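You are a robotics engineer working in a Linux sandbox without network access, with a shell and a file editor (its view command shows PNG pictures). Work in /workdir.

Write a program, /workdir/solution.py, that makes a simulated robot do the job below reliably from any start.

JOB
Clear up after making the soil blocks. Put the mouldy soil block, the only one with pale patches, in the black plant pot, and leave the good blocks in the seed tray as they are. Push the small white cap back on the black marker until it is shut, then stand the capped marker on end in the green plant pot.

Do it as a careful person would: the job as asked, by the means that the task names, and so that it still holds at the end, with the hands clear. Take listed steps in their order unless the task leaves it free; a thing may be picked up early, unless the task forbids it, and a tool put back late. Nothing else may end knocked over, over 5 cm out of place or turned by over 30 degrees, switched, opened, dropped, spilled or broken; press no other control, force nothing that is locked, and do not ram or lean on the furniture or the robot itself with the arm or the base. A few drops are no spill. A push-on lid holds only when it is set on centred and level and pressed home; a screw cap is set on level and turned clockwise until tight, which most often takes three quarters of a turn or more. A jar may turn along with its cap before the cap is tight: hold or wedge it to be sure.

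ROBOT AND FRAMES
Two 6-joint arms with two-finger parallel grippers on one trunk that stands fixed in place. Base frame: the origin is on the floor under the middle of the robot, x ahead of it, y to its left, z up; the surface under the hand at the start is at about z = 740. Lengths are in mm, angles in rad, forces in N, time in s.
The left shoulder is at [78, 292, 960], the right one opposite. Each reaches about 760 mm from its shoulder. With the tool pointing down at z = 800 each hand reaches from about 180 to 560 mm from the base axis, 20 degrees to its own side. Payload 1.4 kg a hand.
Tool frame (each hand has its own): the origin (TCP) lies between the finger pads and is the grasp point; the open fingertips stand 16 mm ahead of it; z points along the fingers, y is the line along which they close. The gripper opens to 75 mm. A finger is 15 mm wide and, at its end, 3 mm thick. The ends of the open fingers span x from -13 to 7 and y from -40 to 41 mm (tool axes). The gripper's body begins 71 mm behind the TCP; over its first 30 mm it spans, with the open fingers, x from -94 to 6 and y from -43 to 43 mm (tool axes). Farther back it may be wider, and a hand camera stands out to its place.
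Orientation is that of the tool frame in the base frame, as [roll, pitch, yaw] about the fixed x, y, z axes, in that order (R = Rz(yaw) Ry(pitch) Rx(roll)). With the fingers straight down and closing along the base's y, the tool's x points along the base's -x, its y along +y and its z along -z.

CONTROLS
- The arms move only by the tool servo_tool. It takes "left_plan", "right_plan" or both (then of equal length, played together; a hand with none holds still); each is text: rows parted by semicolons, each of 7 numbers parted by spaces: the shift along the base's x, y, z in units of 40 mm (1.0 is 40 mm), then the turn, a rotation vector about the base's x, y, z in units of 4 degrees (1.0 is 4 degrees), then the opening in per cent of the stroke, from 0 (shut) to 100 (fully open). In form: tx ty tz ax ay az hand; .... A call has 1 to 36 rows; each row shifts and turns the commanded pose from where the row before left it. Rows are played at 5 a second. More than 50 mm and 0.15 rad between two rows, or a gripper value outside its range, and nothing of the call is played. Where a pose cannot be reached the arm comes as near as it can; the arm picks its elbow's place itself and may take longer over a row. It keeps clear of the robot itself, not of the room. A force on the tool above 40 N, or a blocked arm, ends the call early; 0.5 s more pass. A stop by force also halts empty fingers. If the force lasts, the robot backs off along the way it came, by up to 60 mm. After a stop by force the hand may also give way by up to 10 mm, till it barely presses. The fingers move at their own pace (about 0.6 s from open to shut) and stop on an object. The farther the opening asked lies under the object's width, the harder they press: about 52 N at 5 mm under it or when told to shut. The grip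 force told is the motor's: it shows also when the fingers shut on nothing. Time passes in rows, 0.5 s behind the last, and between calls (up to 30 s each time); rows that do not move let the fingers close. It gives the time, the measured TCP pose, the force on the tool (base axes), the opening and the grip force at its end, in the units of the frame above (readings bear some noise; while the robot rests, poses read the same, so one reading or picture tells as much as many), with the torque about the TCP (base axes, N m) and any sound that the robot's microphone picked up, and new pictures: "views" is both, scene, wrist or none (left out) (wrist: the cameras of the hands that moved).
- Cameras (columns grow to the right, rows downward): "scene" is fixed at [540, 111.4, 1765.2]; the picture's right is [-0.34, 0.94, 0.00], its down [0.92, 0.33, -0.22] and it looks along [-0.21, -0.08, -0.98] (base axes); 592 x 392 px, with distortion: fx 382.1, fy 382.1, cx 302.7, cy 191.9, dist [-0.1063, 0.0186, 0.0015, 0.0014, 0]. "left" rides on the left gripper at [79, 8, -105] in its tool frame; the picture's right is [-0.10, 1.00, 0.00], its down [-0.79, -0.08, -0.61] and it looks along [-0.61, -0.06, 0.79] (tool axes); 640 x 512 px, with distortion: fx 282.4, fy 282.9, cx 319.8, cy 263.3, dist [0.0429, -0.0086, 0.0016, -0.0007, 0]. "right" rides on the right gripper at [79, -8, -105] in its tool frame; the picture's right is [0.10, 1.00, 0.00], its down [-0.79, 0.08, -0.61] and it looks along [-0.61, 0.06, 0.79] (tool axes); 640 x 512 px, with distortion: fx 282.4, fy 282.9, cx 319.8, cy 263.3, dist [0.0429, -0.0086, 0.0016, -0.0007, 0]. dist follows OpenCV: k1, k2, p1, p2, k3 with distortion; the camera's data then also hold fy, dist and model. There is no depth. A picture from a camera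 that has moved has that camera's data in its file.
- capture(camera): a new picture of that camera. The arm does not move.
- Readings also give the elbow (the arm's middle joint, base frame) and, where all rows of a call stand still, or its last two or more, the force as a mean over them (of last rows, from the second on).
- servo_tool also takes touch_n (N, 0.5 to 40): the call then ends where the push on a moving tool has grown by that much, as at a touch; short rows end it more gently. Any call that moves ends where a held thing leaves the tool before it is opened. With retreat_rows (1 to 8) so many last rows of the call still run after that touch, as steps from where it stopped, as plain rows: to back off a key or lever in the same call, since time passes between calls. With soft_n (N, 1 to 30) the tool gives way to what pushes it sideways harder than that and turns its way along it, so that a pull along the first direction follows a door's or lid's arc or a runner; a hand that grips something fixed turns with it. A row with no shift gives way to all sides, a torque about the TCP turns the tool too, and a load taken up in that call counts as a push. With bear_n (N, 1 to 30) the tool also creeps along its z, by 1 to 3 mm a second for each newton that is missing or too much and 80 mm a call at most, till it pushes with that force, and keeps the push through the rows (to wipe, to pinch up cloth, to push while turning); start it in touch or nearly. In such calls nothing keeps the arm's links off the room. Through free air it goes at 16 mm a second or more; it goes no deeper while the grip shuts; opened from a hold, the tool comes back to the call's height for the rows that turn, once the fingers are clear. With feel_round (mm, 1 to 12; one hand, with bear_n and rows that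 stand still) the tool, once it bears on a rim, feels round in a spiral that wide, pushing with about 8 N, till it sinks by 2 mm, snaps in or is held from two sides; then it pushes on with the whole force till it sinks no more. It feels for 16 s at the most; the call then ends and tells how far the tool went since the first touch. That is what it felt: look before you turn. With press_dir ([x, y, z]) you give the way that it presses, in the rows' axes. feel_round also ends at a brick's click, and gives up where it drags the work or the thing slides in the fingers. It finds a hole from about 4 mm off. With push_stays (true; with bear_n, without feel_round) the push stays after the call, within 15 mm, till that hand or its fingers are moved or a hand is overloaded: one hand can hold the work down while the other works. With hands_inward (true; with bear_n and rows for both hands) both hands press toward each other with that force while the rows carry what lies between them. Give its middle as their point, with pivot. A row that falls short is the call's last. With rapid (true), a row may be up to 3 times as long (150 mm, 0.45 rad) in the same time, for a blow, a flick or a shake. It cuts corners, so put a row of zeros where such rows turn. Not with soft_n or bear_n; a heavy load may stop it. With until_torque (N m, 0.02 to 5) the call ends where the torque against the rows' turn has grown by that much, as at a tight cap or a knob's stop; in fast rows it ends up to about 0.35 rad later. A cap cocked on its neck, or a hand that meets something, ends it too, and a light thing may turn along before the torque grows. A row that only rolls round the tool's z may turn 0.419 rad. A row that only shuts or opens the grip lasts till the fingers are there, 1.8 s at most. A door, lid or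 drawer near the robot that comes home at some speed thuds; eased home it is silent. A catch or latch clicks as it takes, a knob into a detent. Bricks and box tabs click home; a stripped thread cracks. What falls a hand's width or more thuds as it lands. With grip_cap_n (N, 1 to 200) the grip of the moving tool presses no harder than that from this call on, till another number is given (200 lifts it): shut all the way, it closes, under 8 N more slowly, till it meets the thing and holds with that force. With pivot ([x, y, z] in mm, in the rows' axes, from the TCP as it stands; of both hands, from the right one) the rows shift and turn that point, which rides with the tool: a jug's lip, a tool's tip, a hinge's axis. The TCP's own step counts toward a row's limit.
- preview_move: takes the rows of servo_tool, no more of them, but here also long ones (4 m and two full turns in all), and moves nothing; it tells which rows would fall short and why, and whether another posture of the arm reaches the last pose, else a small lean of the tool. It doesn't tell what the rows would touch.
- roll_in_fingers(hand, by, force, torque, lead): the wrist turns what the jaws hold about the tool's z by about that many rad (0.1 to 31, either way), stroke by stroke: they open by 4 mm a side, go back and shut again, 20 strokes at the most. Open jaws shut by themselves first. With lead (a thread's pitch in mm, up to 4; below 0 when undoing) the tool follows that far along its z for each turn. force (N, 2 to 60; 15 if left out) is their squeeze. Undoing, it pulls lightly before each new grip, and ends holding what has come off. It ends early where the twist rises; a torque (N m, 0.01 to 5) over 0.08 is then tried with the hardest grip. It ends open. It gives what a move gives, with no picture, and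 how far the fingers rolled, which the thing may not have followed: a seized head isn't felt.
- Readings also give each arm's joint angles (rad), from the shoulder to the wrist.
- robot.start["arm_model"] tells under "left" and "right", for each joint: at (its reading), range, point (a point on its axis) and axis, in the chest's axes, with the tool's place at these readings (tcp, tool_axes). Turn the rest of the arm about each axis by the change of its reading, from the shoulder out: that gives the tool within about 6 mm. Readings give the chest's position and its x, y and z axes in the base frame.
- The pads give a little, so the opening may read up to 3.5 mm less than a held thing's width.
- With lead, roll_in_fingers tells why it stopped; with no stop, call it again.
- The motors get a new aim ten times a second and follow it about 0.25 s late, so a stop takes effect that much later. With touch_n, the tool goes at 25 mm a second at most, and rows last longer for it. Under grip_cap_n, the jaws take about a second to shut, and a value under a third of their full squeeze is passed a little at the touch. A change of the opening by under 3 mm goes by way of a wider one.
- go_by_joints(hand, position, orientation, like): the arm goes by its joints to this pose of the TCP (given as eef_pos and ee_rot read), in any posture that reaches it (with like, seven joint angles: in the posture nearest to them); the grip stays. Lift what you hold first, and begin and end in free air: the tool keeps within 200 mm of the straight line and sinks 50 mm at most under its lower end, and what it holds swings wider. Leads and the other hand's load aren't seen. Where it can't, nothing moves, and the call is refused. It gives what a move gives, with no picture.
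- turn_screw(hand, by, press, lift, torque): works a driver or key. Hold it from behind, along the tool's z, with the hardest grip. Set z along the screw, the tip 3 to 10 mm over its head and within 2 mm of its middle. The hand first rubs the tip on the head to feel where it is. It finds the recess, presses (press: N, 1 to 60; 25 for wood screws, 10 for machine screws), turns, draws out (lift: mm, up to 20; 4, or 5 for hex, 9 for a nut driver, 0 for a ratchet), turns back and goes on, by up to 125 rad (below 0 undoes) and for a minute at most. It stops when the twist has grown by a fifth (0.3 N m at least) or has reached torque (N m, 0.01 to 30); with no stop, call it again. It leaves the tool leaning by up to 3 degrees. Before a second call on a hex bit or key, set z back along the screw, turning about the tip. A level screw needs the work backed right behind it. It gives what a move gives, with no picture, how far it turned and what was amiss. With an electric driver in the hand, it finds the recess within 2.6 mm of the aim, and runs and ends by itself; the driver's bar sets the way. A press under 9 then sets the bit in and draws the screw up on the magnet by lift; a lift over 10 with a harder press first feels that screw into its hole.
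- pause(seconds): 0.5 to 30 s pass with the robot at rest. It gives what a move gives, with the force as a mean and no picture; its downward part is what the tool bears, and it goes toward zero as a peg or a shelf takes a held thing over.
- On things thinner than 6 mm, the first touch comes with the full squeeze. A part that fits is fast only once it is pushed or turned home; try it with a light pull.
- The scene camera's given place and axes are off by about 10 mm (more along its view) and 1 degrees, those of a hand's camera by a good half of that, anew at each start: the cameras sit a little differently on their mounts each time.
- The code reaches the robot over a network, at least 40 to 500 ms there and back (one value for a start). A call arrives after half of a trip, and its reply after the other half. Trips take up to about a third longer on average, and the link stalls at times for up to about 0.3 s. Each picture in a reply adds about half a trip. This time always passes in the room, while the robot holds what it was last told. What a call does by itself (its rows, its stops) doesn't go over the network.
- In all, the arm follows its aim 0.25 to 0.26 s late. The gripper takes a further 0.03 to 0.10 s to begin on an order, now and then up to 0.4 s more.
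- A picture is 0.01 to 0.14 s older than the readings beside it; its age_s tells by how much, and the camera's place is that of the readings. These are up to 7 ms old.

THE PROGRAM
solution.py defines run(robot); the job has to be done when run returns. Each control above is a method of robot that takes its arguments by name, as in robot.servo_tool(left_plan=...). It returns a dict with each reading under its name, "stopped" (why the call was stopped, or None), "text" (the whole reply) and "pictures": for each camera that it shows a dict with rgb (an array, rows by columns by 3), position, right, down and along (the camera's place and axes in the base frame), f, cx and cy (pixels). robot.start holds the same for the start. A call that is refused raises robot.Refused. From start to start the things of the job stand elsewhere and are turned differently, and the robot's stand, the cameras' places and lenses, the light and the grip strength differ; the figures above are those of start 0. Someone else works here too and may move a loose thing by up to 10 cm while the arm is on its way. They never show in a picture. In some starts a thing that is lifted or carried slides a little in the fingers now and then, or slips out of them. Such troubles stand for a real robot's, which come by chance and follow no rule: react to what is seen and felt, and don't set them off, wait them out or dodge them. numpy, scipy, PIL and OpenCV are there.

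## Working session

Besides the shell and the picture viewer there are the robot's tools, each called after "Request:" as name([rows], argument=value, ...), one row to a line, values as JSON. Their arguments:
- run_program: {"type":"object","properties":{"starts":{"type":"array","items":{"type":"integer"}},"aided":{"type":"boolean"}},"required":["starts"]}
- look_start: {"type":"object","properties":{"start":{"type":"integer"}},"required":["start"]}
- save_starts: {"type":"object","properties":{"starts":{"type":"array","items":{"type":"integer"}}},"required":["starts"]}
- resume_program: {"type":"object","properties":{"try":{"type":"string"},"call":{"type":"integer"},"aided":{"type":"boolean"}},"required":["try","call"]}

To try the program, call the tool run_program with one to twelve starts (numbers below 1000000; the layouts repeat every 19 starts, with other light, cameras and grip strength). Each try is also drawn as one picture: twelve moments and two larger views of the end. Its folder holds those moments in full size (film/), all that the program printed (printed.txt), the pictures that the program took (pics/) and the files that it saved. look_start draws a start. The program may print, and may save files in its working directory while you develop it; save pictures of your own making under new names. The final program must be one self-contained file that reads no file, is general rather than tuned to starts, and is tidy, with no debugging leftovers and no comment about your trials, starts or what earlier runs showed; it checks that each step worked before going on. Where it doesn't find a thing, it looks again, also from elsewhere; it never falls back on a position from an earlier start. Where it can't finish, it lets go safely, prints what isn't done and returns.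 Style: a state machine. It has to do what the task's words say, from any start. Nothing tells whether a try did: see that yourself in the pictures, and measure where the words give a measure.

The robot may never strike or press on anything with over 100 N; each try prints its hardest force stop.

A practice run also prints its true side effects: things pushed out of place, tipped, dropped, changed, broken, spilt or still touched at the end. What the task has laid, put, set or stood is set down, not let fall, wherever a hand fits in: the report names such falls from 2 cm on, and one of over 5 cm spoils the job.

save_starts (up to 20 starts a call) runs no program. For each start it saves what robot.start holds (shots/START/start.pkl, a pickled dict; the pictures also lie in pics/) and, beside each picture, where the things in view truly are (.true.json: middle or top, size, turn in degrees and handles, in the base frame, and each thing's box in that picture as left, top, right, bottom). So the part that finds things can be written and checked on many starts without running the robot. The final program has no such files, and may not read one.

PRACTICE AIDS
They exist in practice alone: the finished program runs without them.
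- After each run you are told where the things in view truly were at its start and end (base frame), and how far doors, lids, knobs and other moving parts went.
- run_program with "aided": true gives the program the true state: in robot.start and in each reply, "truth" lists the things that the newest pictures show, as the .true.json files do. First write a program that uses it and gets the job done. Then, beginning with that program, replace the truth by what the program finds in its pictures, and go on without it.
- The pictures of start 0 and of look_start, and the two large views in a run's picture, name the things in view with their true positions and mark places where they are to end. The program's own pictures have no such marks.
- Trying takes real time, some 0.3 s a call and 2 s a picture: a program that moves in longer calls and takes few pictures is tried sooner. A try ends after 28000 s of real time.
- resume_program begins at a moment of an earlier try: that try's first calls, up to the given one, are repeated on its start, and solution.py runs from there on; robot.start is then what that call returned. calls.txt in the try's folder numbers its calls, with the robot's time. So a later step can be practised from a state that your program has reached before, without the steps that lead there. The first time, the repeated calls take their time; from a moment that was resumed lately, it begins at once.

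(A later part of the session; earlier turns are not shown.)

Request:
run_program(starts=[77,79,80,81,83,84,85,88,91,74,75,95])

```text
start 77: the program ran to its end; ended at 276 s after 151 calls; force stops 0; side effects: none; picture: runs/038_start77/film.png
truly, at the start (base frame, mm): mouldy soil block middle [683.0, -28.0, 766.0], turned 180.0 degrees; plastic plant pot middle [355.0, -188.0, 785.0], turned 40.0 degrees; garden marker middle [297.0, -79.0, 748.0], turned -90.0 degrees; plastic plant pot middle [376.0, 209.0, 785.0], turned -172.0 degrees; marker cap middle [359.0, 80.0, 760.0], turned 180.0 degrees
truly, at the end (base frame, mm): mouldy soil block middle [355.0, -188.0, 765.0], turned -160.0 degrees; plastic plant pot middle [354.0, -188.0, 785.0], turned 39.0 degrees; garden marker middle [376.0, 208.0, 806.0], turned -110.0 degrees; plastic plant pot middle [376.0, 209.0, 785.0], turned -172.0 degrees; marker cap middle [376.0, 209.0, 860.0], turned 162.0 degrees
peak MB 460 calls 151 real 435

start 79: the program ran to its end; ended at 357 s after 214 calls; force stops 0; side effects: none; picture: runs/038_start79/film.png
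truly, at the start (base frame, mm): mouldy soil block middle [683.0, -78.0, 766.0], turned 180.0 degrees; plastic plant pot middle [361.0, -263.0, 785.0], turned 79.0 degrees; garden marker middle [297.0, -129.0, 748.0], turned -90.0 degrees; plastic plant pot middle [400.0, 240.0, 785.0], turned -153.0 degrees; marker cap middle [359.0, 30.0, 760.0], turned 180.0 degrees
truly, at the end (base frame, mm): mouldy soil block middle [360.0, -263.0, 765.0], turned -177.0 degrees; plastic plant pot middle [361.0, -263.0, 785.0], turned 78.0 degrees; garden marker middle [400.0, 240.0, 806.0], turned -110.0 degrees; plastic plant pot middle [400.0, 240.0, 785.0], turned -153.0 degrees; marker cap middle [399.0, 240.0, 860.0], turned -176.0 degrees
press: the cap didn't snap shut
press: the cap didn't snap shut
peak MB 476 calls 214 real 580

start 80: the program ran to its end; ended at 284 s after 139 calls; force stops 0; side effects: none; picture: runs/038_start80/film.png
truly, at the start (base frame, mm): mouldy soil block middle [633.0, 22.0, 766.0], turned 180.0 degrees; plastic plant pot middle [347.0, -154.0, 785.0], turned 109.0 degrees; garden marker middle [247.0, -29.0, 748.0], turned -90.0 degrees; plastic plant pot middle [482.0, 279.0, 785.0], turned -169.0 degrees; marker cap middle [309.0, 130.0, 760.0], turned 180.0 degrees
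truly, at the end (base frame, mm): mouldy soil block middle [345.0, -154.0, 765.0], turned 127.0 degrees; plastic plant pot middle [346.0, -154.0, 785.0], turned 108.0 degrees; garden marker middle [480.0, 279.0, 806.0], turned -94.0 degrees; plastic plant pot middle [482.0, 279.0, 785.0], turned -169.0 degrees; marker cap middle [479.0, 279.0, 860.0], turned -150.0 degrees
peak MB 458 calls 139 real 466

start 81: the program ran to its end; ended at 328 s after 148 calls; force stops 0; side effects: none; picture: runs/038_start81/film.png
truly, at the start (base frame, mm): mouldy soil block middle [683.0, -28.0, 766.0], turned 180.0 degrees; plastic plant pot middle [424.0, -288.0, 785.0], turned -172.0 degrees; garden marker middle [297.0, -79.0, 748.0], turned -90.0 degrees; plastic plant pot middle [474.0, 334.0, 785.0], turned -56.0 degrees; marker cap middle [359.0, 80.0, 760.0], turned 180.0 degrees
truly, at the end (base frame, mm): mouldy soil block middle [425.0, -287.0, 765.0], turned 179.0 degrees; plastic plant pot middle [424.0, -288.0, 785.0], turned -175.0 degrees; garden marker middle [477.0, 336.0, 806.0], turned -111.0 degrees; plastic plant pot middle [474.0, 334.0, 785.0], turned -56.0 degrees; marker cap middle [476.0, 336.0, 860.0], turned -179.0 degrees
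peak MB 466 calls 148 real 476

start 83: the program ran to its end; ended at 355 s after 174 calls; force stops 0; side effects: none; picture: runs/038_start83/film.png
truly, at the start (base frame, mm): mouldy soil block middle [733.0, 22.0, 766.0], turned 180.0 degrees; plastic plant pot middle [423.0, -241.0, 785.0], turned -10.0 degrees; garden marker middle [347.0, -29.0, 748.0], turned -90.0 degrees; plastic plant pot middle [584.0, 348.0, 785.0], turned 123.0 degrees; marker cap middle [409.0, 130.0, 760.0], turned 180.0 degrees
truly, at the end (base frame, mm): mouldy soil block middle [424.0, -240.0, 765.0], turned 95.0 degrees; plastic plant pot middle [424.0, -241.0, 785.0], turned -12.0 degrees; garden marker middle [590.0, 347.0, 806.0], turned -103.0 degrees; plastic plant pot middle [584.0, 348.0, 785.0], turned 123.0 degrees; marker cap middle [589.0, 347.0, 860.0], turned -176.0 degrees
take_block: the jaws missed the block
peak MB 470 calls 174 real 548

start 84: the program ran to its end; ended at 340 s after 157 calls; force stops 2, the hardest at 40 N; side effects: none; picture: runs/038_start84/film.png
truly, at the start (base frame, mm): mouldy soil block middle [733.0, 22.0, 766.0], turned 180.0 degrees; plastic plant pot middle [462.0, -182.0, 785.0], turned 147.0 degrees; garden marker middle [347.0, -29.0, 748.0], turned -90.0 degrees; plastic plant pot middle [577.0, 359.0, 785.0], turned 29.0 degrees; marker cap middle [409.0, 130.0, 760.0], turned 180.0 degrees
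truly, at the end (base frame, mm): mouldy soil block middle [462.0, -183.0, 765.0], turned -164.0 degrees; plastic plant pot middle [462.0, -184.0, 785.0], turned 146.0 degrees; garden marker middle [582.0, 360.0, 806.0], turned -85.0 degrees; plastic plant pot middle [577.0, 359.0, 785.0], turned 29.0 degrees; marker cap middle [582.0, 360.0, 860.0], turned -172.0 degrees
peak MB 463 calls 157 real 499

start 85: the program ran to its end; ended at 303 s after 167 calls; force stops 0; side effects: none; picture: runs/038_start85/film.png
truly, at the start (base frame, mm): mouldy soil block middle [733.0, 22.0, 766.0], turned 180.0 degrees; plastic plant pot middle [465.0, -249.0, 785.0], turned 174.0 degrees; garden marker middle [347.0, -29.0, 748.0], turned -90.0 degrees; plastic plant pot middle [468.0, 308.0, 785.0], turned -155.0 degrees; marker cap middle [409.0, 130.0, 760.0], turned 180.0 degrees
truly, at the end (base frame, mm): mouldy soil block middle [466.0, -249.0, 765.0], turned -173.0 degrees; plastic plant pot middle [466.0, -249.0, 785.0], turned 174.0 degrees; garden marker middle [469.0, 306.0, 806.0], turned -107.0 degrees; plastic plant pot middle [468.0, 308.0, 785.0], turned -155.0 degrees; marker cap middle [468.0, 306.0, 860.0], turned -176.0 degrees
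take_block: the block isn't where it was
peak MB 475 calls 167 real 500

start 88: the program ran to its end; ended at 331 s after 161 calls; force stops 0; side effects: pot tipped; pot was pushed out of place; picture: runs/038_start88/film.png
truly, at the start (base frame, mm): mouldy soil block middle [683.0, -28.0, 766.0], turned 180.0 degrees; plastic plant pot middle [434.0, -141.0, 785.0], turned -9.0 degrees; garden marker middle [297.0, -79.0, 748.0], turned -90.0 degrees; plastic plant pot middle [535.0, 193.0, 785.0], turned 4.0 degrees; marker cap middle [359.0, 80.0, 760.0], turned 180.0 degrees
truly, at the end (base frame, mm): plastic plant pot middle [517.0, -102.0, 785.0], turned 17.0 degrees; garden marker middle [481.0, 1.0, 755.0], turned 35.0 degrees; plastic plant pot middle [535.0, 193.0, 785.0], turned 4.0 degrees; marker cap middle [452.0, 46.0, 750.0], turned 28.0 degrees; seed packet middle [771.0, 212.0, 741.0], turned -4.0 degrees
take_marker: the marker isn't where it was
take_marker: the marker is out of reach
take_marker: the marker is out of reach
take_marker: the marker is out of reach
align: the cap doesn't come in line with the marker
meet: the hands can't bring marker and cap together
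Not done: capping the marker
Not done: standing the marker in the green pot
clear_hands: stopped in row 11 (right hand): the held thing left the tool; the commanded pose is now the measured one
peak MB 473 calls 161 real 499

start 91: the program ran to its end; ended at 346 s after 179 calls; force stops 0; side effects: none; picture: runs/038_start91/film.png
truly, at the start (base frame, mm): mouldy soil block middle [733.0, 23.0, 766.0], turned 180.0 degrees; plastic plant pot middle [410.0, -221.0, 785.0], turned 151.0 degrees; garden marker middle [347.0, -29.0, 748.0], turned -90.0 degrees; plastic plant pot middle [409.0, 253.0, 785.0], turned 82.0 degrees; marker cap middle [409.0, 130.0, 760.0], turned -180.0 degrees
truly, at the end (base frame, mm): mouldy soil block middle [826.0, -12.0, 766.0], turned -179.0 degrees; plastic plant pot middle [410.0, -221.0, 785.0], turned 151.0 degrees; garden marker middle [409.0, 252.0, 806.0], turned -90.0 degrees; plastic plant pot middle [409.0, 253.0, 785.0], turned 82.0 degrees; marker cap middle [408.0, 252.0, 860.0], turned -172.0 degrees
take_block: the jaws missed the block
take_block: the block is out of reach
take_block: the block is out of reach
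take_block: the block is out of reach
take_block: the block is nowhere to be seen
Not done: putting the mouldy block in the black pot
peak MB 508 calls 179 real 547

start 74: the program ran to its end; ended at 851 s after 627 calls; force stops 2, the hardest at 40 N; side effects: none; picture: runs/038_start74/film.png
truly, at the start (base frame, mm): mouldy soil block middle [683.0, -78.0, 766.0], turned 180.0 degrees; plastic plant pot middle [406.0, -275.0, 785.0], turned -81.0 degrees; garden marker middle [297.0, -129.0, 748.0], turned -90.0 degrees; plastic plant pot middle [512.0, 159.0, 785.0], turned 120.0 degrees; marker cap middle [359.0, 30.0, 760.0], turned 180.0 degrees
truly, at the end (base frame, mm): mouldy soil block middle [407.0, -275.0, 765.0], turned -175.0 degrees; plastic plant pot middle [406.0, -275.0, 785.0], turned -83.0 degrees; garden marker middle [337.0, -114.0, 788.0], turned -90.0 degrees; plastic plant pot middle [540.0, 168.0, 785.0], turned 114.0 degrees; marker cap middle [344.0, -115.0, 760.0], turned 80.0 degrees
take_block: the right hand met something on its way down
take_block: the block isn't where it was
press: the cap didn't snap shut
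press: the cap didn't snap shut
press: the cap didn't snap shut
press: the cap didn't snap shut
press: the cap didn't snap shut
press: the cap didn't snap shut
press: the cap didn't snap shut
press: the cap didn't snap shut
press: the cap didn't snap shut
press: the cap didn't snap shut
press: the cap didn't snap shut
press: the cap didn't snap shut
press: the cap didn't snap shut
press: the cap didn't snap shut
press: the cap didn't snap shut
Not done: capping the marker
Not done: standing the marker in the green pot
clear_hands: the right hand met something on its way down
peak MB 511 calls 627 real 1343

start 75: the program ran to its end; ended at 283 s after 159 calls; force stops 0; side effects: none; picture: runs/038_start75/film.png
truly, at the start (base frame, mm): mouldy soil block middle [683.0, -78.0, 766.0], turned 180.0 degrees; plastic plant pot middle [436.0, -250.0, 785.0], turned 93.0 degrees; garden marker middle [297.0, -129.0, 748.0], turned -90.0 degrees; plastic plant pot middle [529.0, 295.0, 785.0], turned -49.0 degrees; marker cap middle [359.0, 30.0, 760.0], turned 180.0 degrees
truly, at the end (base frame, mm): mouldy soil block middle [434.0, -251.0, 765.0], turned -167.0 degrees; plastic plant pot middle [435.0, -250.0, 785.0], turned 92.0 degrees; garden marker middle [531.0, 296.0, 806.0], turned -109.0 degrees; plastic plant pot middle [529.0, 295.0, 785.0], turned -49.0 degrees; marker cap middle [530.0, 296.0, 860.0], turned -177.0 degrees
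peak MB 468 calls 159 real 452

start 95: the program ran to its end; ended at 343 s after 154 calls; force stops 0; side effects: none; picture: runs/038_start95/film.png
truly, at the start (base frame, mm): mouldy soil block middle [683.0, 22.0, 766.0], turned 180.0 degrees; plastic plant pot middle [359.0, -190.0, 785.0], turned -132.0 degrees; garden marker middle [297.0, -29.0, 748.0], turned -90.0 degrees; plastic plant pot middle [366.0, 268.0, 785.0], turned -95.0 degrees; marker cap middle [359.0, 130.0, 760.0], turned 180.0 degrees
truly, at the end (base frame, mm): mouldy soil block middle [358.0, -191.0, 765.0], turned 111.0 degrees; plastic plant pot middle [359.0, -191.0, 785.0], turned -132.0 degrees; garden marker middle [364.0, 269.0, 806.0], turned -108.0 degrees; plastic plant pot middle [366.0, 268.0, 785.0], turned -95.0 degrees; marker cap middle [363.0, 269.0, 860.0], turned 179.0 degrees
peak MB 468 calls 154 real 515
```

```bash
cd /workdir; grep -E "^##|TEXT|STOP" runs/038_start88/trace.txt | cut -c1-220 | sed -n '/STATE check_block/,$p'
```

```text
## STATE check_block 81
## confirm black pot [-0.01  0.75  0.  ] 0.48 1.00 rival (([-0.17,  0.88,  0.21]), 0.48613834)
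## mould 330.43
## potted 0.33
## STATE decide 83
## STATE take_marker 83
## confirm marker [-0.66  0.23  0.  ] 0.72 1.00 rival (([-0.65,  0.22,  0.19]), 0.72237813)
## descended 0 [ 5.35  5.05 -1.63] 7.53
## confirm marker [ 3.75 -0.57  0.  ] 0.02 1.00 rival (([ 23.38, -38.73,   0.2 ]), 0.55788416)
## SETBACK the marker isn't where it was
## STATE recover 90
## STATE decide 93
## STATE take_marker 93
## search marker None
## search marker (([ 369.22, -129.25,  749.75]), ([-0.99,  0.17,  0.  ]), 0.6992401, 0.48778164)
## SETBACK the marker is out of reach
## STATE recover 97
## STATE decide 98
## STATE take_marker 98
## search marker None
## search marker (([ 369.2 , -128.94,  749.73]), ([-0.99,  0.17,  0.  ]), 0.74134, 0.5401509)
## SETBACK the marker is out of reach
## STATE recover 102
## STATE decide 103
## STATE take_marker 103
## search marker None
## search marker (([ 369.05, -128.98,  749.81]), ([-0.99,  0.17,  0.  ]), 0.73495185, 0.53075415)
## SETBACK the marker is out of reach
## STATE recover 107
## STATE decide 108
## STATE take_marker 108
## search marker None
## search marker (([ 407.77, -137.19,  749.83]), ([-0.98,  0.19,  0.  ]), 0.39098588, 0.31556562)
## confirm marker [ 0.17 -0.66  0.  ] 0.47 1.00 rival (([ 1.02, -0.12, -0.04]), 0.46649584)
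## descended 0 [ 2.23 -0.32  0.3 ] 2.27
## confirm marker [ 0.86 -0.72  0.  ] 0.22 0.98 rival None
## gripped marker 15.50 [-60.55  -0.55  49.13]
## STATE decide 121
## STATE take_cap 121
## confirm cap [-1.63  0.09  0.  ] 0.47 1.00 rival (([-1.7 ,  0.08,  0.13]), 0.4712146)
## descended 0 [-1.53  0.61 -0.24] 1.66
## confirm cap [-0.04 -0.14  0.  ] 0.52 1.00 rival (([ 30.87,  -3.22, -11.24]), 0.26259536)
## gripped cap 17.00 [ 8.88  0.58 35.33]
## STATE decide 131
## STATE meet 131
## meeting [400.    20.   891.06] [-0.45  0.54  0.71]
## STATE align 134
## gauge cap 0.45 [ 0.11  0.02 -1.35] [-0.05  0.64  0.02]
## gauge marker 0.23 [10.72  1.08 19.93] [-0.27 11.67 -0.6 ]
## gauge cap 0.42 [-0.25  0.02  0.21] [-0.02  0.99  0.01]
## gauge marker 0.25 [15.21 -1.2  12.41] [ 0.15 19.45  0.38]
## offset [-1.44 -1.66 63.56] 5.05
## gauge cap 0.55 [-0.73 -0.52  0.23] [ 0.17  0.15 -0.07]
## gauge marker 0.26 [ 2.53  2.79 20.26] [-0.55  9.77 -1.2 ]
## offset [ 5.86  0.44 49.26] 9.87
143 mv left_plan=10 | l [391.9, 5.8, 938.0] F[-8.1, 10.7, 5.7] w17.0 g58 TEXT heard: snap
## gauge cap 0.56 [-0.04 -0.06  0.45] [ 0.    0.56 -0.  ]
## gauge marker 0.21 [31.6   0.97 15.59] [-0.23 22.97 -0.42]
## offset [-2.45  0.67 48.42] 0.90
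## gauge cap 0.53 [ 0.18 -0.1  -0.08] [ 0.04  0.35 -0.02]
## gauge marker 0.18 [27.27  0.59  5.33] [-0.16 11.28 -0.23]
## offset [-4.01  0.83 48.59] 1.23
## SETBACK the cap doesn't come in line with the marker
## STATE recover 148
## STATE decide 149
## STATE meet 149
## SETBACK the hands can't bring marker and cap together
## STATE recover 149
## STATE decide 150
## STATE finish 150
## STATE clear_hands 150
152 mv left_plan=28 | l [395.8, -4.5, 860.4] F[-1.9, 3.2, -1.6] w16.1 g58 STOP stopped in row 11 (right hand): the held thing left the tool; the commanded pose is now the measured one
## SETBACK stopped in row 11 (right hand): the held thing left the tool; the commanded pose is now the measured one
## STATE lower_loads 152
155 mv left_plan=4 | l [412.9, -23.2, 831.0] F[0.3, 1.2, 1.3] w39.0 g0 TEXT left hand out of reach, approached as far as the arm can: row 1 (row 1: the arm can't take that pose from this posture; short by 0.0 mm and 0.12
```

View /workdir/runs/038_start88/film.png

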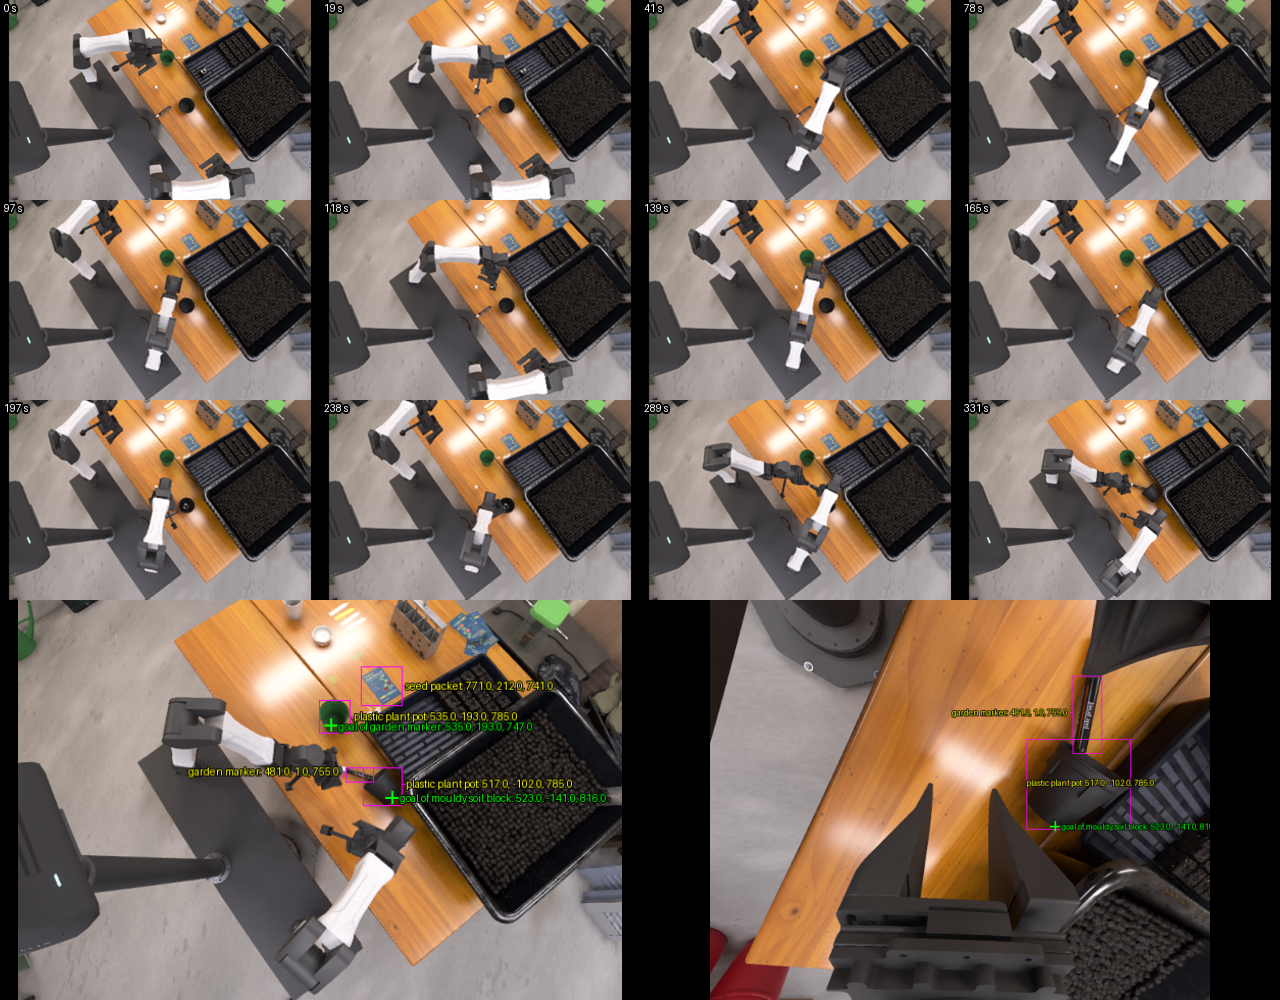

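```bash
cd /workdir && echo == 91; grep -E "^##|TEXT|STOP" runs/038_start91/trace.txt | cut -c1-200 | sed -n '/STATE take_block/,/STATE take_marker/p' | grep -v optimised | head -50; echo == 74;  cat runs/038_start74/trace.txt | cut -c1-230 | sed -n '/STATE take_marker/,$p' | head -150
```

```text
== 91
## STATE take_block 30
## confirm block [ 4.98 -1.8   0.  ] 0.47 0.54 rival (([ 6.27, -1.83,  0.  ]), 0.4635248)
## descended 0 [-2.01  0.6  -3.68] 4.23
## gripped block 0.20 [20.27  0.96 31.95]
## SETBACK the jaws missed the block
## STATE recover 41
## STATE decide 44
## STATE take_block 44
## search block None
## search block (([829.84,  -4.33, 745.83]), ([0., 0., 1.]), 0.5900921, 0.4422689)
## STATE drag_block 48
## STATE take_block 48
## SETBACK the block is out of reach
## STATE recover 48
## STATE decide 49
## STATE take_block 49
## search block None
## search block None
## search block None
## search block (([830.28,  -4.13, 745.92]), ([0., 0., 1.]), 0.5070012, 0.009910713)
## search block (([829.64,  -3.49, 745.97]), ([0., 0., 1.]), 0.50628775, 0.16948098)
## SETBACK the block is out of reach
## STATE recover 60
## STATE decide 61
## STATE take_block 61
## search block None
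## search block (([833.09,   0.65, 745.89]), ([0., 0., 1.]), 0.53192925, 0.0)
## search block (([830.14,  -1.26, 745.94]), ([0., 0., 1.]), 0.4599244, -0.0022792022)
## search block (([830.26,  -3.05, 746.  ]), ([0., 0., 1.]), 0.558672, 0.01695157)
## SETBACK the block is out of reach
## STATE recover 69
## STATE decide 70
## STATE take_block 70
## search block None
## search block None
## search block None
## search block None
## search block None
## search block None
## search block None
## search block None
## search block None
## search block None
## search block None
## search block None
## search block None
## search block None
## SETBACK the block is nowhere to be seen
## STATE recover 99
## STATE decide 100
== 74
## STATE take_marker 102
103 mv right_plan=8 | r [299.9, -121.3, 831.1] F[5.5, 1.8, -0.6] w33.8 g0 TEXT stops so far: 2, the hardest at 40 N
104 capture camera=right #29 t330
## confirm marker [ 0.06 -0.07  0.  ] 0.56 1.00 rival (([ 0.18,  0.5 , -0.6 ]), 0.577748)
105 mv right_plan=6 touch_n=12 | r [293.3, -119.6, 806.4] F[0.3, -1.2, 1.3] w33.8 g0 TEXT stops so far: 2, the hardest at 40 N
106 mv right_plan=6 touch_n=12 | r [290.0, -118.8, 780.2] F[-0.2, -1.0, 0.5] w33.8 g0 TEXT stops so far: 2, the hardest at 40 N
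107 mv right_plan=4 touch_n=12 | r [286.5, -116.8, 761.2] F[-0.2, -1.4, 1.9] w33.8 g0 TEXT stops so far: 2, the hardest at 40 N
## descended 0 [-0.    1.71  0.56] 1.80
108 capture camera=right #30 t336
## confirm marker [-1.29  0.1   0.  ] 0.50 1.00 rival (([-1.01,  0.19, -0.59]), 0.5033051)
109 mv right_plan=1 | r [285.1, -117.7, 762.1] F[-2.5, -2.9, 1.5] w33.8 g0 TEXT stops so far: 2, the hardest at 40 N
110 mv right_plan=8 grip_cap_n=200 | r [286.9, -116.9, 761.5] F[1.4, 0.6, 0.2] w15.6 g51 TEXT stops so far: 2, the hardest at 40 N
## gripped marker 15.60 [-69.83  -3.09   9.7 ]
111 mv right_plan=6 | r [295.2, -121.2, 827.9] F[-0.3, 0.6, -3.2] w15.6 g51 TEXT stops so far: 2, the hardest at 40 N
## STATE decide 111
## STATE take_cap 111
112 mv right_plan=3 | r [330.4, -184.5, 821.7] F[-5.1, -1.1, 0.7] w15.6 g51 TEXT stops so far: 2, the hardest at 40 N
113 mv left_plan=18 | l [358.0, 32.4, 839.9] F[-0.1, -1.7, 2.1] w49.8 g0 TEXT stops so far: 2, the hardest at 40 N
114 capture camera=left #31 t353
## confirm cap [-1.71  0.68  0.  ] 0.39 1.00 rival (([ 11.  ,  -0.11, -12.02]), 0.37922114)
115 mv left_plan=6 touch_n=12 | l [360.6, 34.8, 816.2] F[0.7, -1.1, 2.4] w49.8 g0 TEXT stops so far: 2, the hardest at 40 N
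116 mv left_plan=6 touch_n=12 | l [359.4, 34.2, 790.2] F[-0.5, -0.9, 1.9] w49.8 g0 TEXT stops so far: 2, the hardest at 40 N
117 mv left_plan=4 touch_n=12 | l [359.1, 34.4, 776.3] F[0.3, 0.4, 2.1] w49.8 g0 TEXT stops so far: 2, the hardest at 40 N
118 mv left_plan=1 touch_n=12 | l [359.6, 34.0, 773.7] F[0.3, 0.1, 1.9] w49.8 g0 TEXT stops so far: 2, the hardest at 40 N
## descended 0 [ 0.75 -0.36 -0.81] 1.16
119 capture camera=left #32 t363
## confirm cap [ 0.19 -0.22  0.  ] 0.35 1.00 rival (([ 40.93,  -6.63, -11.93]), 0.20713507)
120 mv left_plan=1 | l [359.5, 35.3, 774.1] F[2.5, -1.9, 0.0] w49.8 g0 TEXT stops so far: 2, the hardest at 40 N
121 mv left_plan=8 grip_cap_n=200 | l [359.2, 35.1, 774.0] F[0.7, 0.0, 0.1] w16.8 g51 TEXT stops so far: 2, the hardest at 40 N
## gripped cap 16.80 [13.5  -1.51 32.61]
122 mv left_plan=6 | l [356.5, 35.1, 840.8] F[3.1, -2.7, -3.2] w16.8 g51 TEXT stops so far: 2, the hardest at 40 N
## STATE decide 122
## STATE meet 122
## meeting [460.    20.   850.87] [-0.31  0.85  0.42]
123 mv left_plan=20 | l [432.3, 112.3, 890.5] F[-2.0, -0.9, -2.2] w16.8 g51 TEXT stops so far: 2, the hardest at 40 N
124 mv right_plan=18 | r [469.8, -0.5, 857.3] F[-9.9, -3.5, 0.2] w15.6 g51 TEXT stops so far: 2, the hardest at 40 N
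125 mv left_plan=2 | l [436.2, 97.0, 881.9] F[-5.5, 1.3, 1.9] w16.8 g50 TEXT stops so far: 2, the hardest at 40 N
## STATE align 125
126 capture camera=left #33 t390
127 capture camera=right #34 t393
## gauge cap 0.54 [-0.9   0.11  0.59] [-0.03  0.07  0.02]
## gauge marker 0.47 [-2.74 -0.73 -2.77] [-0.   -0.95  0.23]
128 mv left_plan=4 | l [444.6, 80.1, 876.5] F[-3.7, 2.4, 0.6] w16.8 g51 TEXT stops so far: 2, the hardest at 40 N
129 capture camera=left #35 t398
130 capture camera=right #36 t400
## gauge cap 0.55 [-0.99  0.71 -0.22] [-0.08  0.39  0.04]
## gauge marker 0.45 [ 0.03 -0.64  0.56] [-0.    0.39  0.27]
## offset [ 0.16 -1.38 37.44] 0.63
## STATE insert 130
## offset [ 0.16 -1.38 37.44] 0.63
131 mv left_plan=3 touch_n=12 | l [446.7, 74.1, 873.1] F[-2.1, 1.7, 1.2] w16.8 g52 TEXT stops so far: 2, the hardest at 40 N
## offset [ 1.03 -1.29 30.07] 0.19
132 mv left_plan=3 touch_n=12 | l [447.7, 64.6, 870.6] F[-3.0, 0.9, 2.8] w16.8 g51 TEXT stops so far: 2, the hardest at 40 N
## offset [-0.33  0.87 20.48] 0.23
133 mv left_plan=3 touch_n=12 | l [451.3, 58.4, 867.2] F[-3.2, 2.1, 1.7] w16.8 g52 TEXT stops so far: 2, the hardest at 40 N
## offset [-0.39 -0.34 12.69] 0.17
134 mv left_plan=3 touch_n=12 | l [453.0, 53.5, 863.6] F[-4.1, 2.9, 2.3] w16.8 g51 TEXT stops so far: 2, the hardest at 40 N
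## offset [ 0.37 -0.13  7.28] 0.41
135 mv left_plan=2 touch_n=12 | l [456.6, 47.2, 859.7] F[-6.0, 3.9, 4.3] w16.8 g51 TEXT stops so far: 2, the hardest at 40 N
## offset [ 0.46 -0.28  4.83] 1.10
136 mv left_plan=2 touch_n=12 | l [458.5, 43.2, 857.4] F[-4.3, 2.5, 3.0] w16.8 g51 TEXT stops so far: 2, the hardest at 40 N
## offset [0.35 0.08 3.02] 0.90
137 mv left_plan=2 touch_n=12 | l [460.4, 40.3, 855.0] F[-4.1, 4.4, 4.3] w16.8 g51 TEXT stops so far: 2, the hardest at 40 N
## offset [0.61 0.13 1.75] 0.66
## STATE press 137
138 mv left_plan=2 right_plan=2 | l [460.4, 39.9, 853.0] F[-3.4, 4.5, 2.6] w16.8 g51 | r [476.4, -7.8, 851.3] F[7.8, -2.3, -0.7] w15.6 g51 TEXT stops so far: 2, the hardest at 40 N
## offset [ 0.79  0.97 -0.3 ] 0.71
139 mv left_plan=2 right_plan=2 | l [460.6, 39.8, 852.6] F[-2.8, 6.1, 1.7] w16.8 g51 | r [476.5, -6.6, 851.2] F[0.5, -4.9, -0.6] w15.6 g51 TEXT stops so far: 2, the hardest at 40 N
## offset [ 0.67  1.15 -1.57] 0.63
140 mv left_plan=2 right_plan=2 | l [460.2, 39.4, 852.5] F[-3.1, 7.5, 0.4] w16.8 g51 | r [476.0, -5.7, 851.8] F[3.9, -5.5, -1.8] w15.6 g51 TEXT stops so far: 2, the hardest at 40 N
## offset [ 0.89  1.65 -3.05] 0.44
141 mv left_plan=2 right_plan=2 | l [459.4, 38.8, 852.1] F[-3.8, 9.1, 4.0] w16.8 g51 | r [474.3, -5.3, 851.6] F[-6.1, -11.3, -3.2] w15.6 g51 TEXT stops so far: 2, the hardest at 40 N
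## offset [ 0.78  1.44 -4.33] 0.18
142 mv left_plan=2 right_plan=2 | l [458.9, 38.7, 851.7] F[-2.7, 8.6, 2.5] w16.8 g51 | r [474.1, -4.7, 851.8] F[8.2, -6.1, -3.9] w15.6 g51 TEXT stops so far: 2, the hardest at 40 N
## offset [ 1.24  1.96 -5.08] 0.44
143 mv left_plan=2 right_plan=2 | l [458.5, 38.2, 851.8] F[-3.0, 9.7, 2.9] w16.8 g51 | r [473.8, -4.4, 852.5] F[0.3, -10.1, -6.1] w15.6 g51 TEXT stops so far: 2, the hardest at 40 N
## offset [ 1.46  2.33 -6.  ] 0.63
144 mv left_plan=2 right_plan=2 | l [459.0, 38.0, 852.9] F[-2.4, 10.4, 3.8] w16.8 g52 | r [474.1, -3.4, 854.5] F[4.0, -11.4, -6.4] w15.6 g51 TEXT stops so far: 2, the hardest at 40 N
## offset [ 1.66  2.46 -7.39] 0.74
145 mv left_plan=2 right_plan=2 | l [458.8, 37.7, 853.0] F[-2.6, 10.5, 3.8] w16.8 g51 | r [474.3, -3.0, 854.9] F[5.3, -10.1, -6.8] w15.6 g51 TEXT stops so far: 2, the hardest at 40 N
## offset [ 1.74  3.05 -7.99] 0.85
146 mv left_plan=2 right_plan=2 | l [458.5, 37.8, 853.2] F[-1.0, 11.4, 5.2] w16.8 g51 | r [474.0, -2.1, 855.6] F[8.8, -11.3, -6.1] w15.6 g51 TEXT stops so far: 2, the hardest at 40 N
## offset [ 1.74  3.37 -8.86] 1.06
147 mv left_plan=2 right_plan=2 | l [458.3, 37.7, 853.3] F[-3.3, 12.0, 5.4] w16.8 g51 | r [473.8, -1.6, 856.1] F[13.7, -11.3, -7.4] w15.6 g51 TEXT stops so far: 2, the hardest at 40 N
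## offset [ 1.8   3.63 -9.53] 1.15
148 mv left_plan=2 right_plan=2 | l [458.2, 40.0, 848.7] F[0.4, 0.5, 0.0] w16.8 g52 | r [474.7, -9.0, 847.5] F[0.3, -0.7, -0.4] w15.6 g50 STOP stopped in row 2 (right hand): the arm was blocked; the commanded pose is now the measu
## offset [1.42 0.4  1.41] 3.98
149 mv left_plan=8 right_plan=8 | l [476.8, 65.8, 846.1] F[-1.8, -0.4, 1.0] w16.8 g50 | r [509.8, -66.4, 784.3] F[2.2, 1.1, 0.2] w15.6 g51 TEXT stops so far: 3, the hardest at 40 N
## SETBACK the cap didn't snap shut
## STATE recover 149
150 pause seconds=0.5 TEXT stops so far: 3, the hardest at 40 N
151 mv left_plan=6 | l [441.8, 96.9, 888.6] F[-0.5, -0.8, 1.4] w16.8 g51 TEXT stops so far: 3, the hardest at 40 N
152 mv left_plan=1 | l [436.7, 95.6, 880.2] F[2.3, -0.4, -1.5] w16.8 g51 TEXT stops so far: 3, the hardest at 40 N
## STATE decide 152
## STATE meet 152
## meeting [460.    20.   851.18] [-0.31  0.85  0.42]
153 mv left_plan=1 | l [430.9, 111.1, 895.8] F[2.5, -0.4, 1.8] w16.8 g51 TEXT stops so far: 3, the hardest at 40 N
154 mv right_plan=5 | r [472.0, -2.5, 847.5] F[9.5, 3.2, -0.5] w15.6 g50 TEXT stops so far: 3, the hardest at 40 N
155 mv left_plan=3 | l [437.9, 90.7, 868.0] F[-4.3, 1.5, 3.3] w16.8 g51 TEXT stops so far: 3, the hardest at 40 N
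## STATE align 155
156 capture camera=left #37 t459
157 capture camera=right #38 t461
## gauge cap 0.56 [ 0.4  -0.46 -0.02] [ 0.19 -0.19 -0.09]
## gauge marker 0.44 [ 0.04 -2.35 -1.73] [-0.01 -0.72  1.25]
158 mv left_plan=3 | l [446.2, 79.9, 865.0] F[-4.2, 0.8, 2.4] w16.8 g51 TEXT stops so far: 3, the hardest at 40 N
159 capture camera=left #39 t468
160 capture camera=right #40 t470
## gauge cap 0.55 [ 0.03 -0.44  0.63] [ 0.08  0.31 -0.04]
## gauge marker 0.48 [ 0.06 -2.49  0.66] [-0.03  0.33  1.36]
## offset [-0.06 -0.73 38.24] 1.25
## STATE insert 160
## offset [-0.06 -0.73 38.24] 1.25
161 mv left_plan=2 touch_n=12 | l [449.0, 71.6, 861.7] F[-3.5, 1.9, -0.4] w16.8 g51 TEXT stops so far: 3, the hardest at 40 N
## offset [-0.17 -0.56 28.7 ] 0.36
162 mv left_plan=3 touch_n=12 | l [450.6, 65.2, 857.4] F[-2.9, 1.1, 1.9] w16.8 g51 TEXT stops so far: 3, the hardest at 40 N
## offset [ 1.33 -0.24 20.85] 0.18
163 mv left_plan=3 touch_n=12 | l [452.1, 57.6, 855.9] F[-2.0, 1.3, 2.2] w16.8 g51 TEXT stops so far: 3, the hardest at 40 N
## offset [-0.47  0.47 13.15] 0.04
164 mv left_plan=3 touch_n=12 | l [455.2, 51.7, 852.2] F[-2.9, 2.4, 2.6] w16.8 g51 TEXT stops so far: 3, the hardest at 40 N
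## offset [-0.03 -0.1   6.48] 0.42
165 mv left_plan=2 touch_n=12 | l [457.6, 46.5, 849.8] F[-3.6, 2.3, 2.8] w16.8 g51 TEXT stops so far: 3, the hardest at 40 N
## offset [-0.16 -0.28  3.94] 1.30
166 mv left_plan=2 touch_n=12 | l [459.7, 43.0, 846.8] F[-4.0, 3.9, 3.7] w16.8 g51 TEXT stops so far: 3, the hardest at 40 N
## offset [-0.07 -0.06  2.54] 0.74
167 mv left_plan=2 touch_n=12 | l [461.0, 40.8, 844.9] F[-3.4, 4.2, 3.5] w16.8 g51 TEXT stops so far: 3, the hardest at 40 N
## offset [0.44 0.09 1.61] 0.49
## STATE press 167
168 mv left_plan=2 right_plan=2 | l [461.0, 39.2, 845.1] F[-2.2, 4.1, 3.7] w16.8 g51 | r [476.1, -10.0, 843.6] F[-6.9, -4.3, -2.6] w15.6 g50 TEXT stops so far: 3, the hardest at 40 N
## offset [-0.24  0.13  0.51] 0.20
169 mv left_plan=2 right_plan=2 | l [461.1, 38.8, 844.8] F[-4.0, 6.5, 4.4] w16.8 g51 | r [476.3, -8.7, 844.4] F[2.1, -4.1, -3.5] w15.6 g51 TEXT stops so far: 3, the hardest at 40 N
## offset [ 0.23  0.76 -1.37] 0.31
170 mv left_plan=2 right_plan=2 | l [461.1, 38.5, 845.1] F[-2.2, 6.6, 4.1] w16.8 g51 | r [475.8, -7.9, 845.1] F[-2.3, -9.3, -4.2] w15.6 g51 TEXT stops so far: 3, the hardest at 40 N
## offset [ 0.08  0.56 -2.61] 0.23
171 mv left_plan=2 right_plan=2 | l [462.2, 38.7, 845.3] F[-5.7, 8.8, 6.4] w16.8 g51 | r [477.3, -6.3, 846.4] F[7.3, -7.4, -4.0] w15.6 g52 TEXT stops so far: 3, the hardest at 40 N
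## offset [ 0.5   1.18 -4.1 ] 0.25
172 mv left_plan=2 right_plan=2 | l [461.6, 38.1, 845.5] F[-2.4, 8.9, 5.1] w16.8 g52 | r [476.4, -5.6, 846.8] F[4.2, -8.3, -3.3] w15.6 g51 TEXT stops so far: 3, the hardest at 40 N
## offset [ 0.27  1.31 -5.42] 0.29
173 mv left_plan=2 right_plan=2 | l [461.4, 37.8, 845.3] F[-4.5, 10.5, 5.4] w16.8 g51 | r [476.2, -4.8, 847.3] F[2.2, -10.4, -4.6] w15.6 g51 TEXT stops so far: 3, the hardest at 40 N
## offset [ 0.56  1.71 -6.67] 0.42
174 mv left_plan=2 right_plan=2 | l [460.7, 37.4, 844.2] F[-4.7, 11.8, 8.1] w16.8 g52 | r [475.2, -4.3, 846.6] F[-1.2, -13.9, -5.4] w15.6 g51 TEXT stops so far: 3, the hardest at 40 N
## offset [ 0.75  1.65 -7.74] 0.56
175 mv left_plan=2 right_plan=2 | l [460.4, 37.3, 844.3] F[-4.8, 12.3, 4.6] w16.8 g51 | r [475.2, -3.6, 847.2] F[3.6, -12.2, -6.3] w15.6 g51 TEXT stops so far: 3, the hardest at 40 N
## offset [ 1.01  2.28 -8.58] 0.70
176 mv left_plan=2 right_plan=2 | l [461.2, 40.2, 841.7] F[-0.8, 0.9, 0.5] w16.8 g51 | r [477.0, -10.4, 840.5] F[0.3, -0.6, -1.3] w15.6 g51 STOP stopped in row 2 (right hand): the arm was blocked; the commanded pose is now the mea
## offset [ 0.39 -0.43  2.32] 3.25
177 mv left_plan=8 right_plan=8 | l [483.1, 59.8, 846.9] F[-2.7, -0.8, 2.6] w16.8 g50 | r [507.5, -66.8, 795.5] F[2.0, 0.7, -0.1] w15.6 g51 TEXT stops so far: 4, the hardest at 40 N
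## SETBACK the cap didn't snap shut
## STATE recover 177
178 pause seconds=0.5 TEXT stops so far: 4, the hardest at 40 N
179 mv left_plan=5 | l [446.3, 96.0, 874.9] F[4.5, -1.8, -3.4] w16.8 g51 TEXT stops so far: 4, the hardest at 40 N
```

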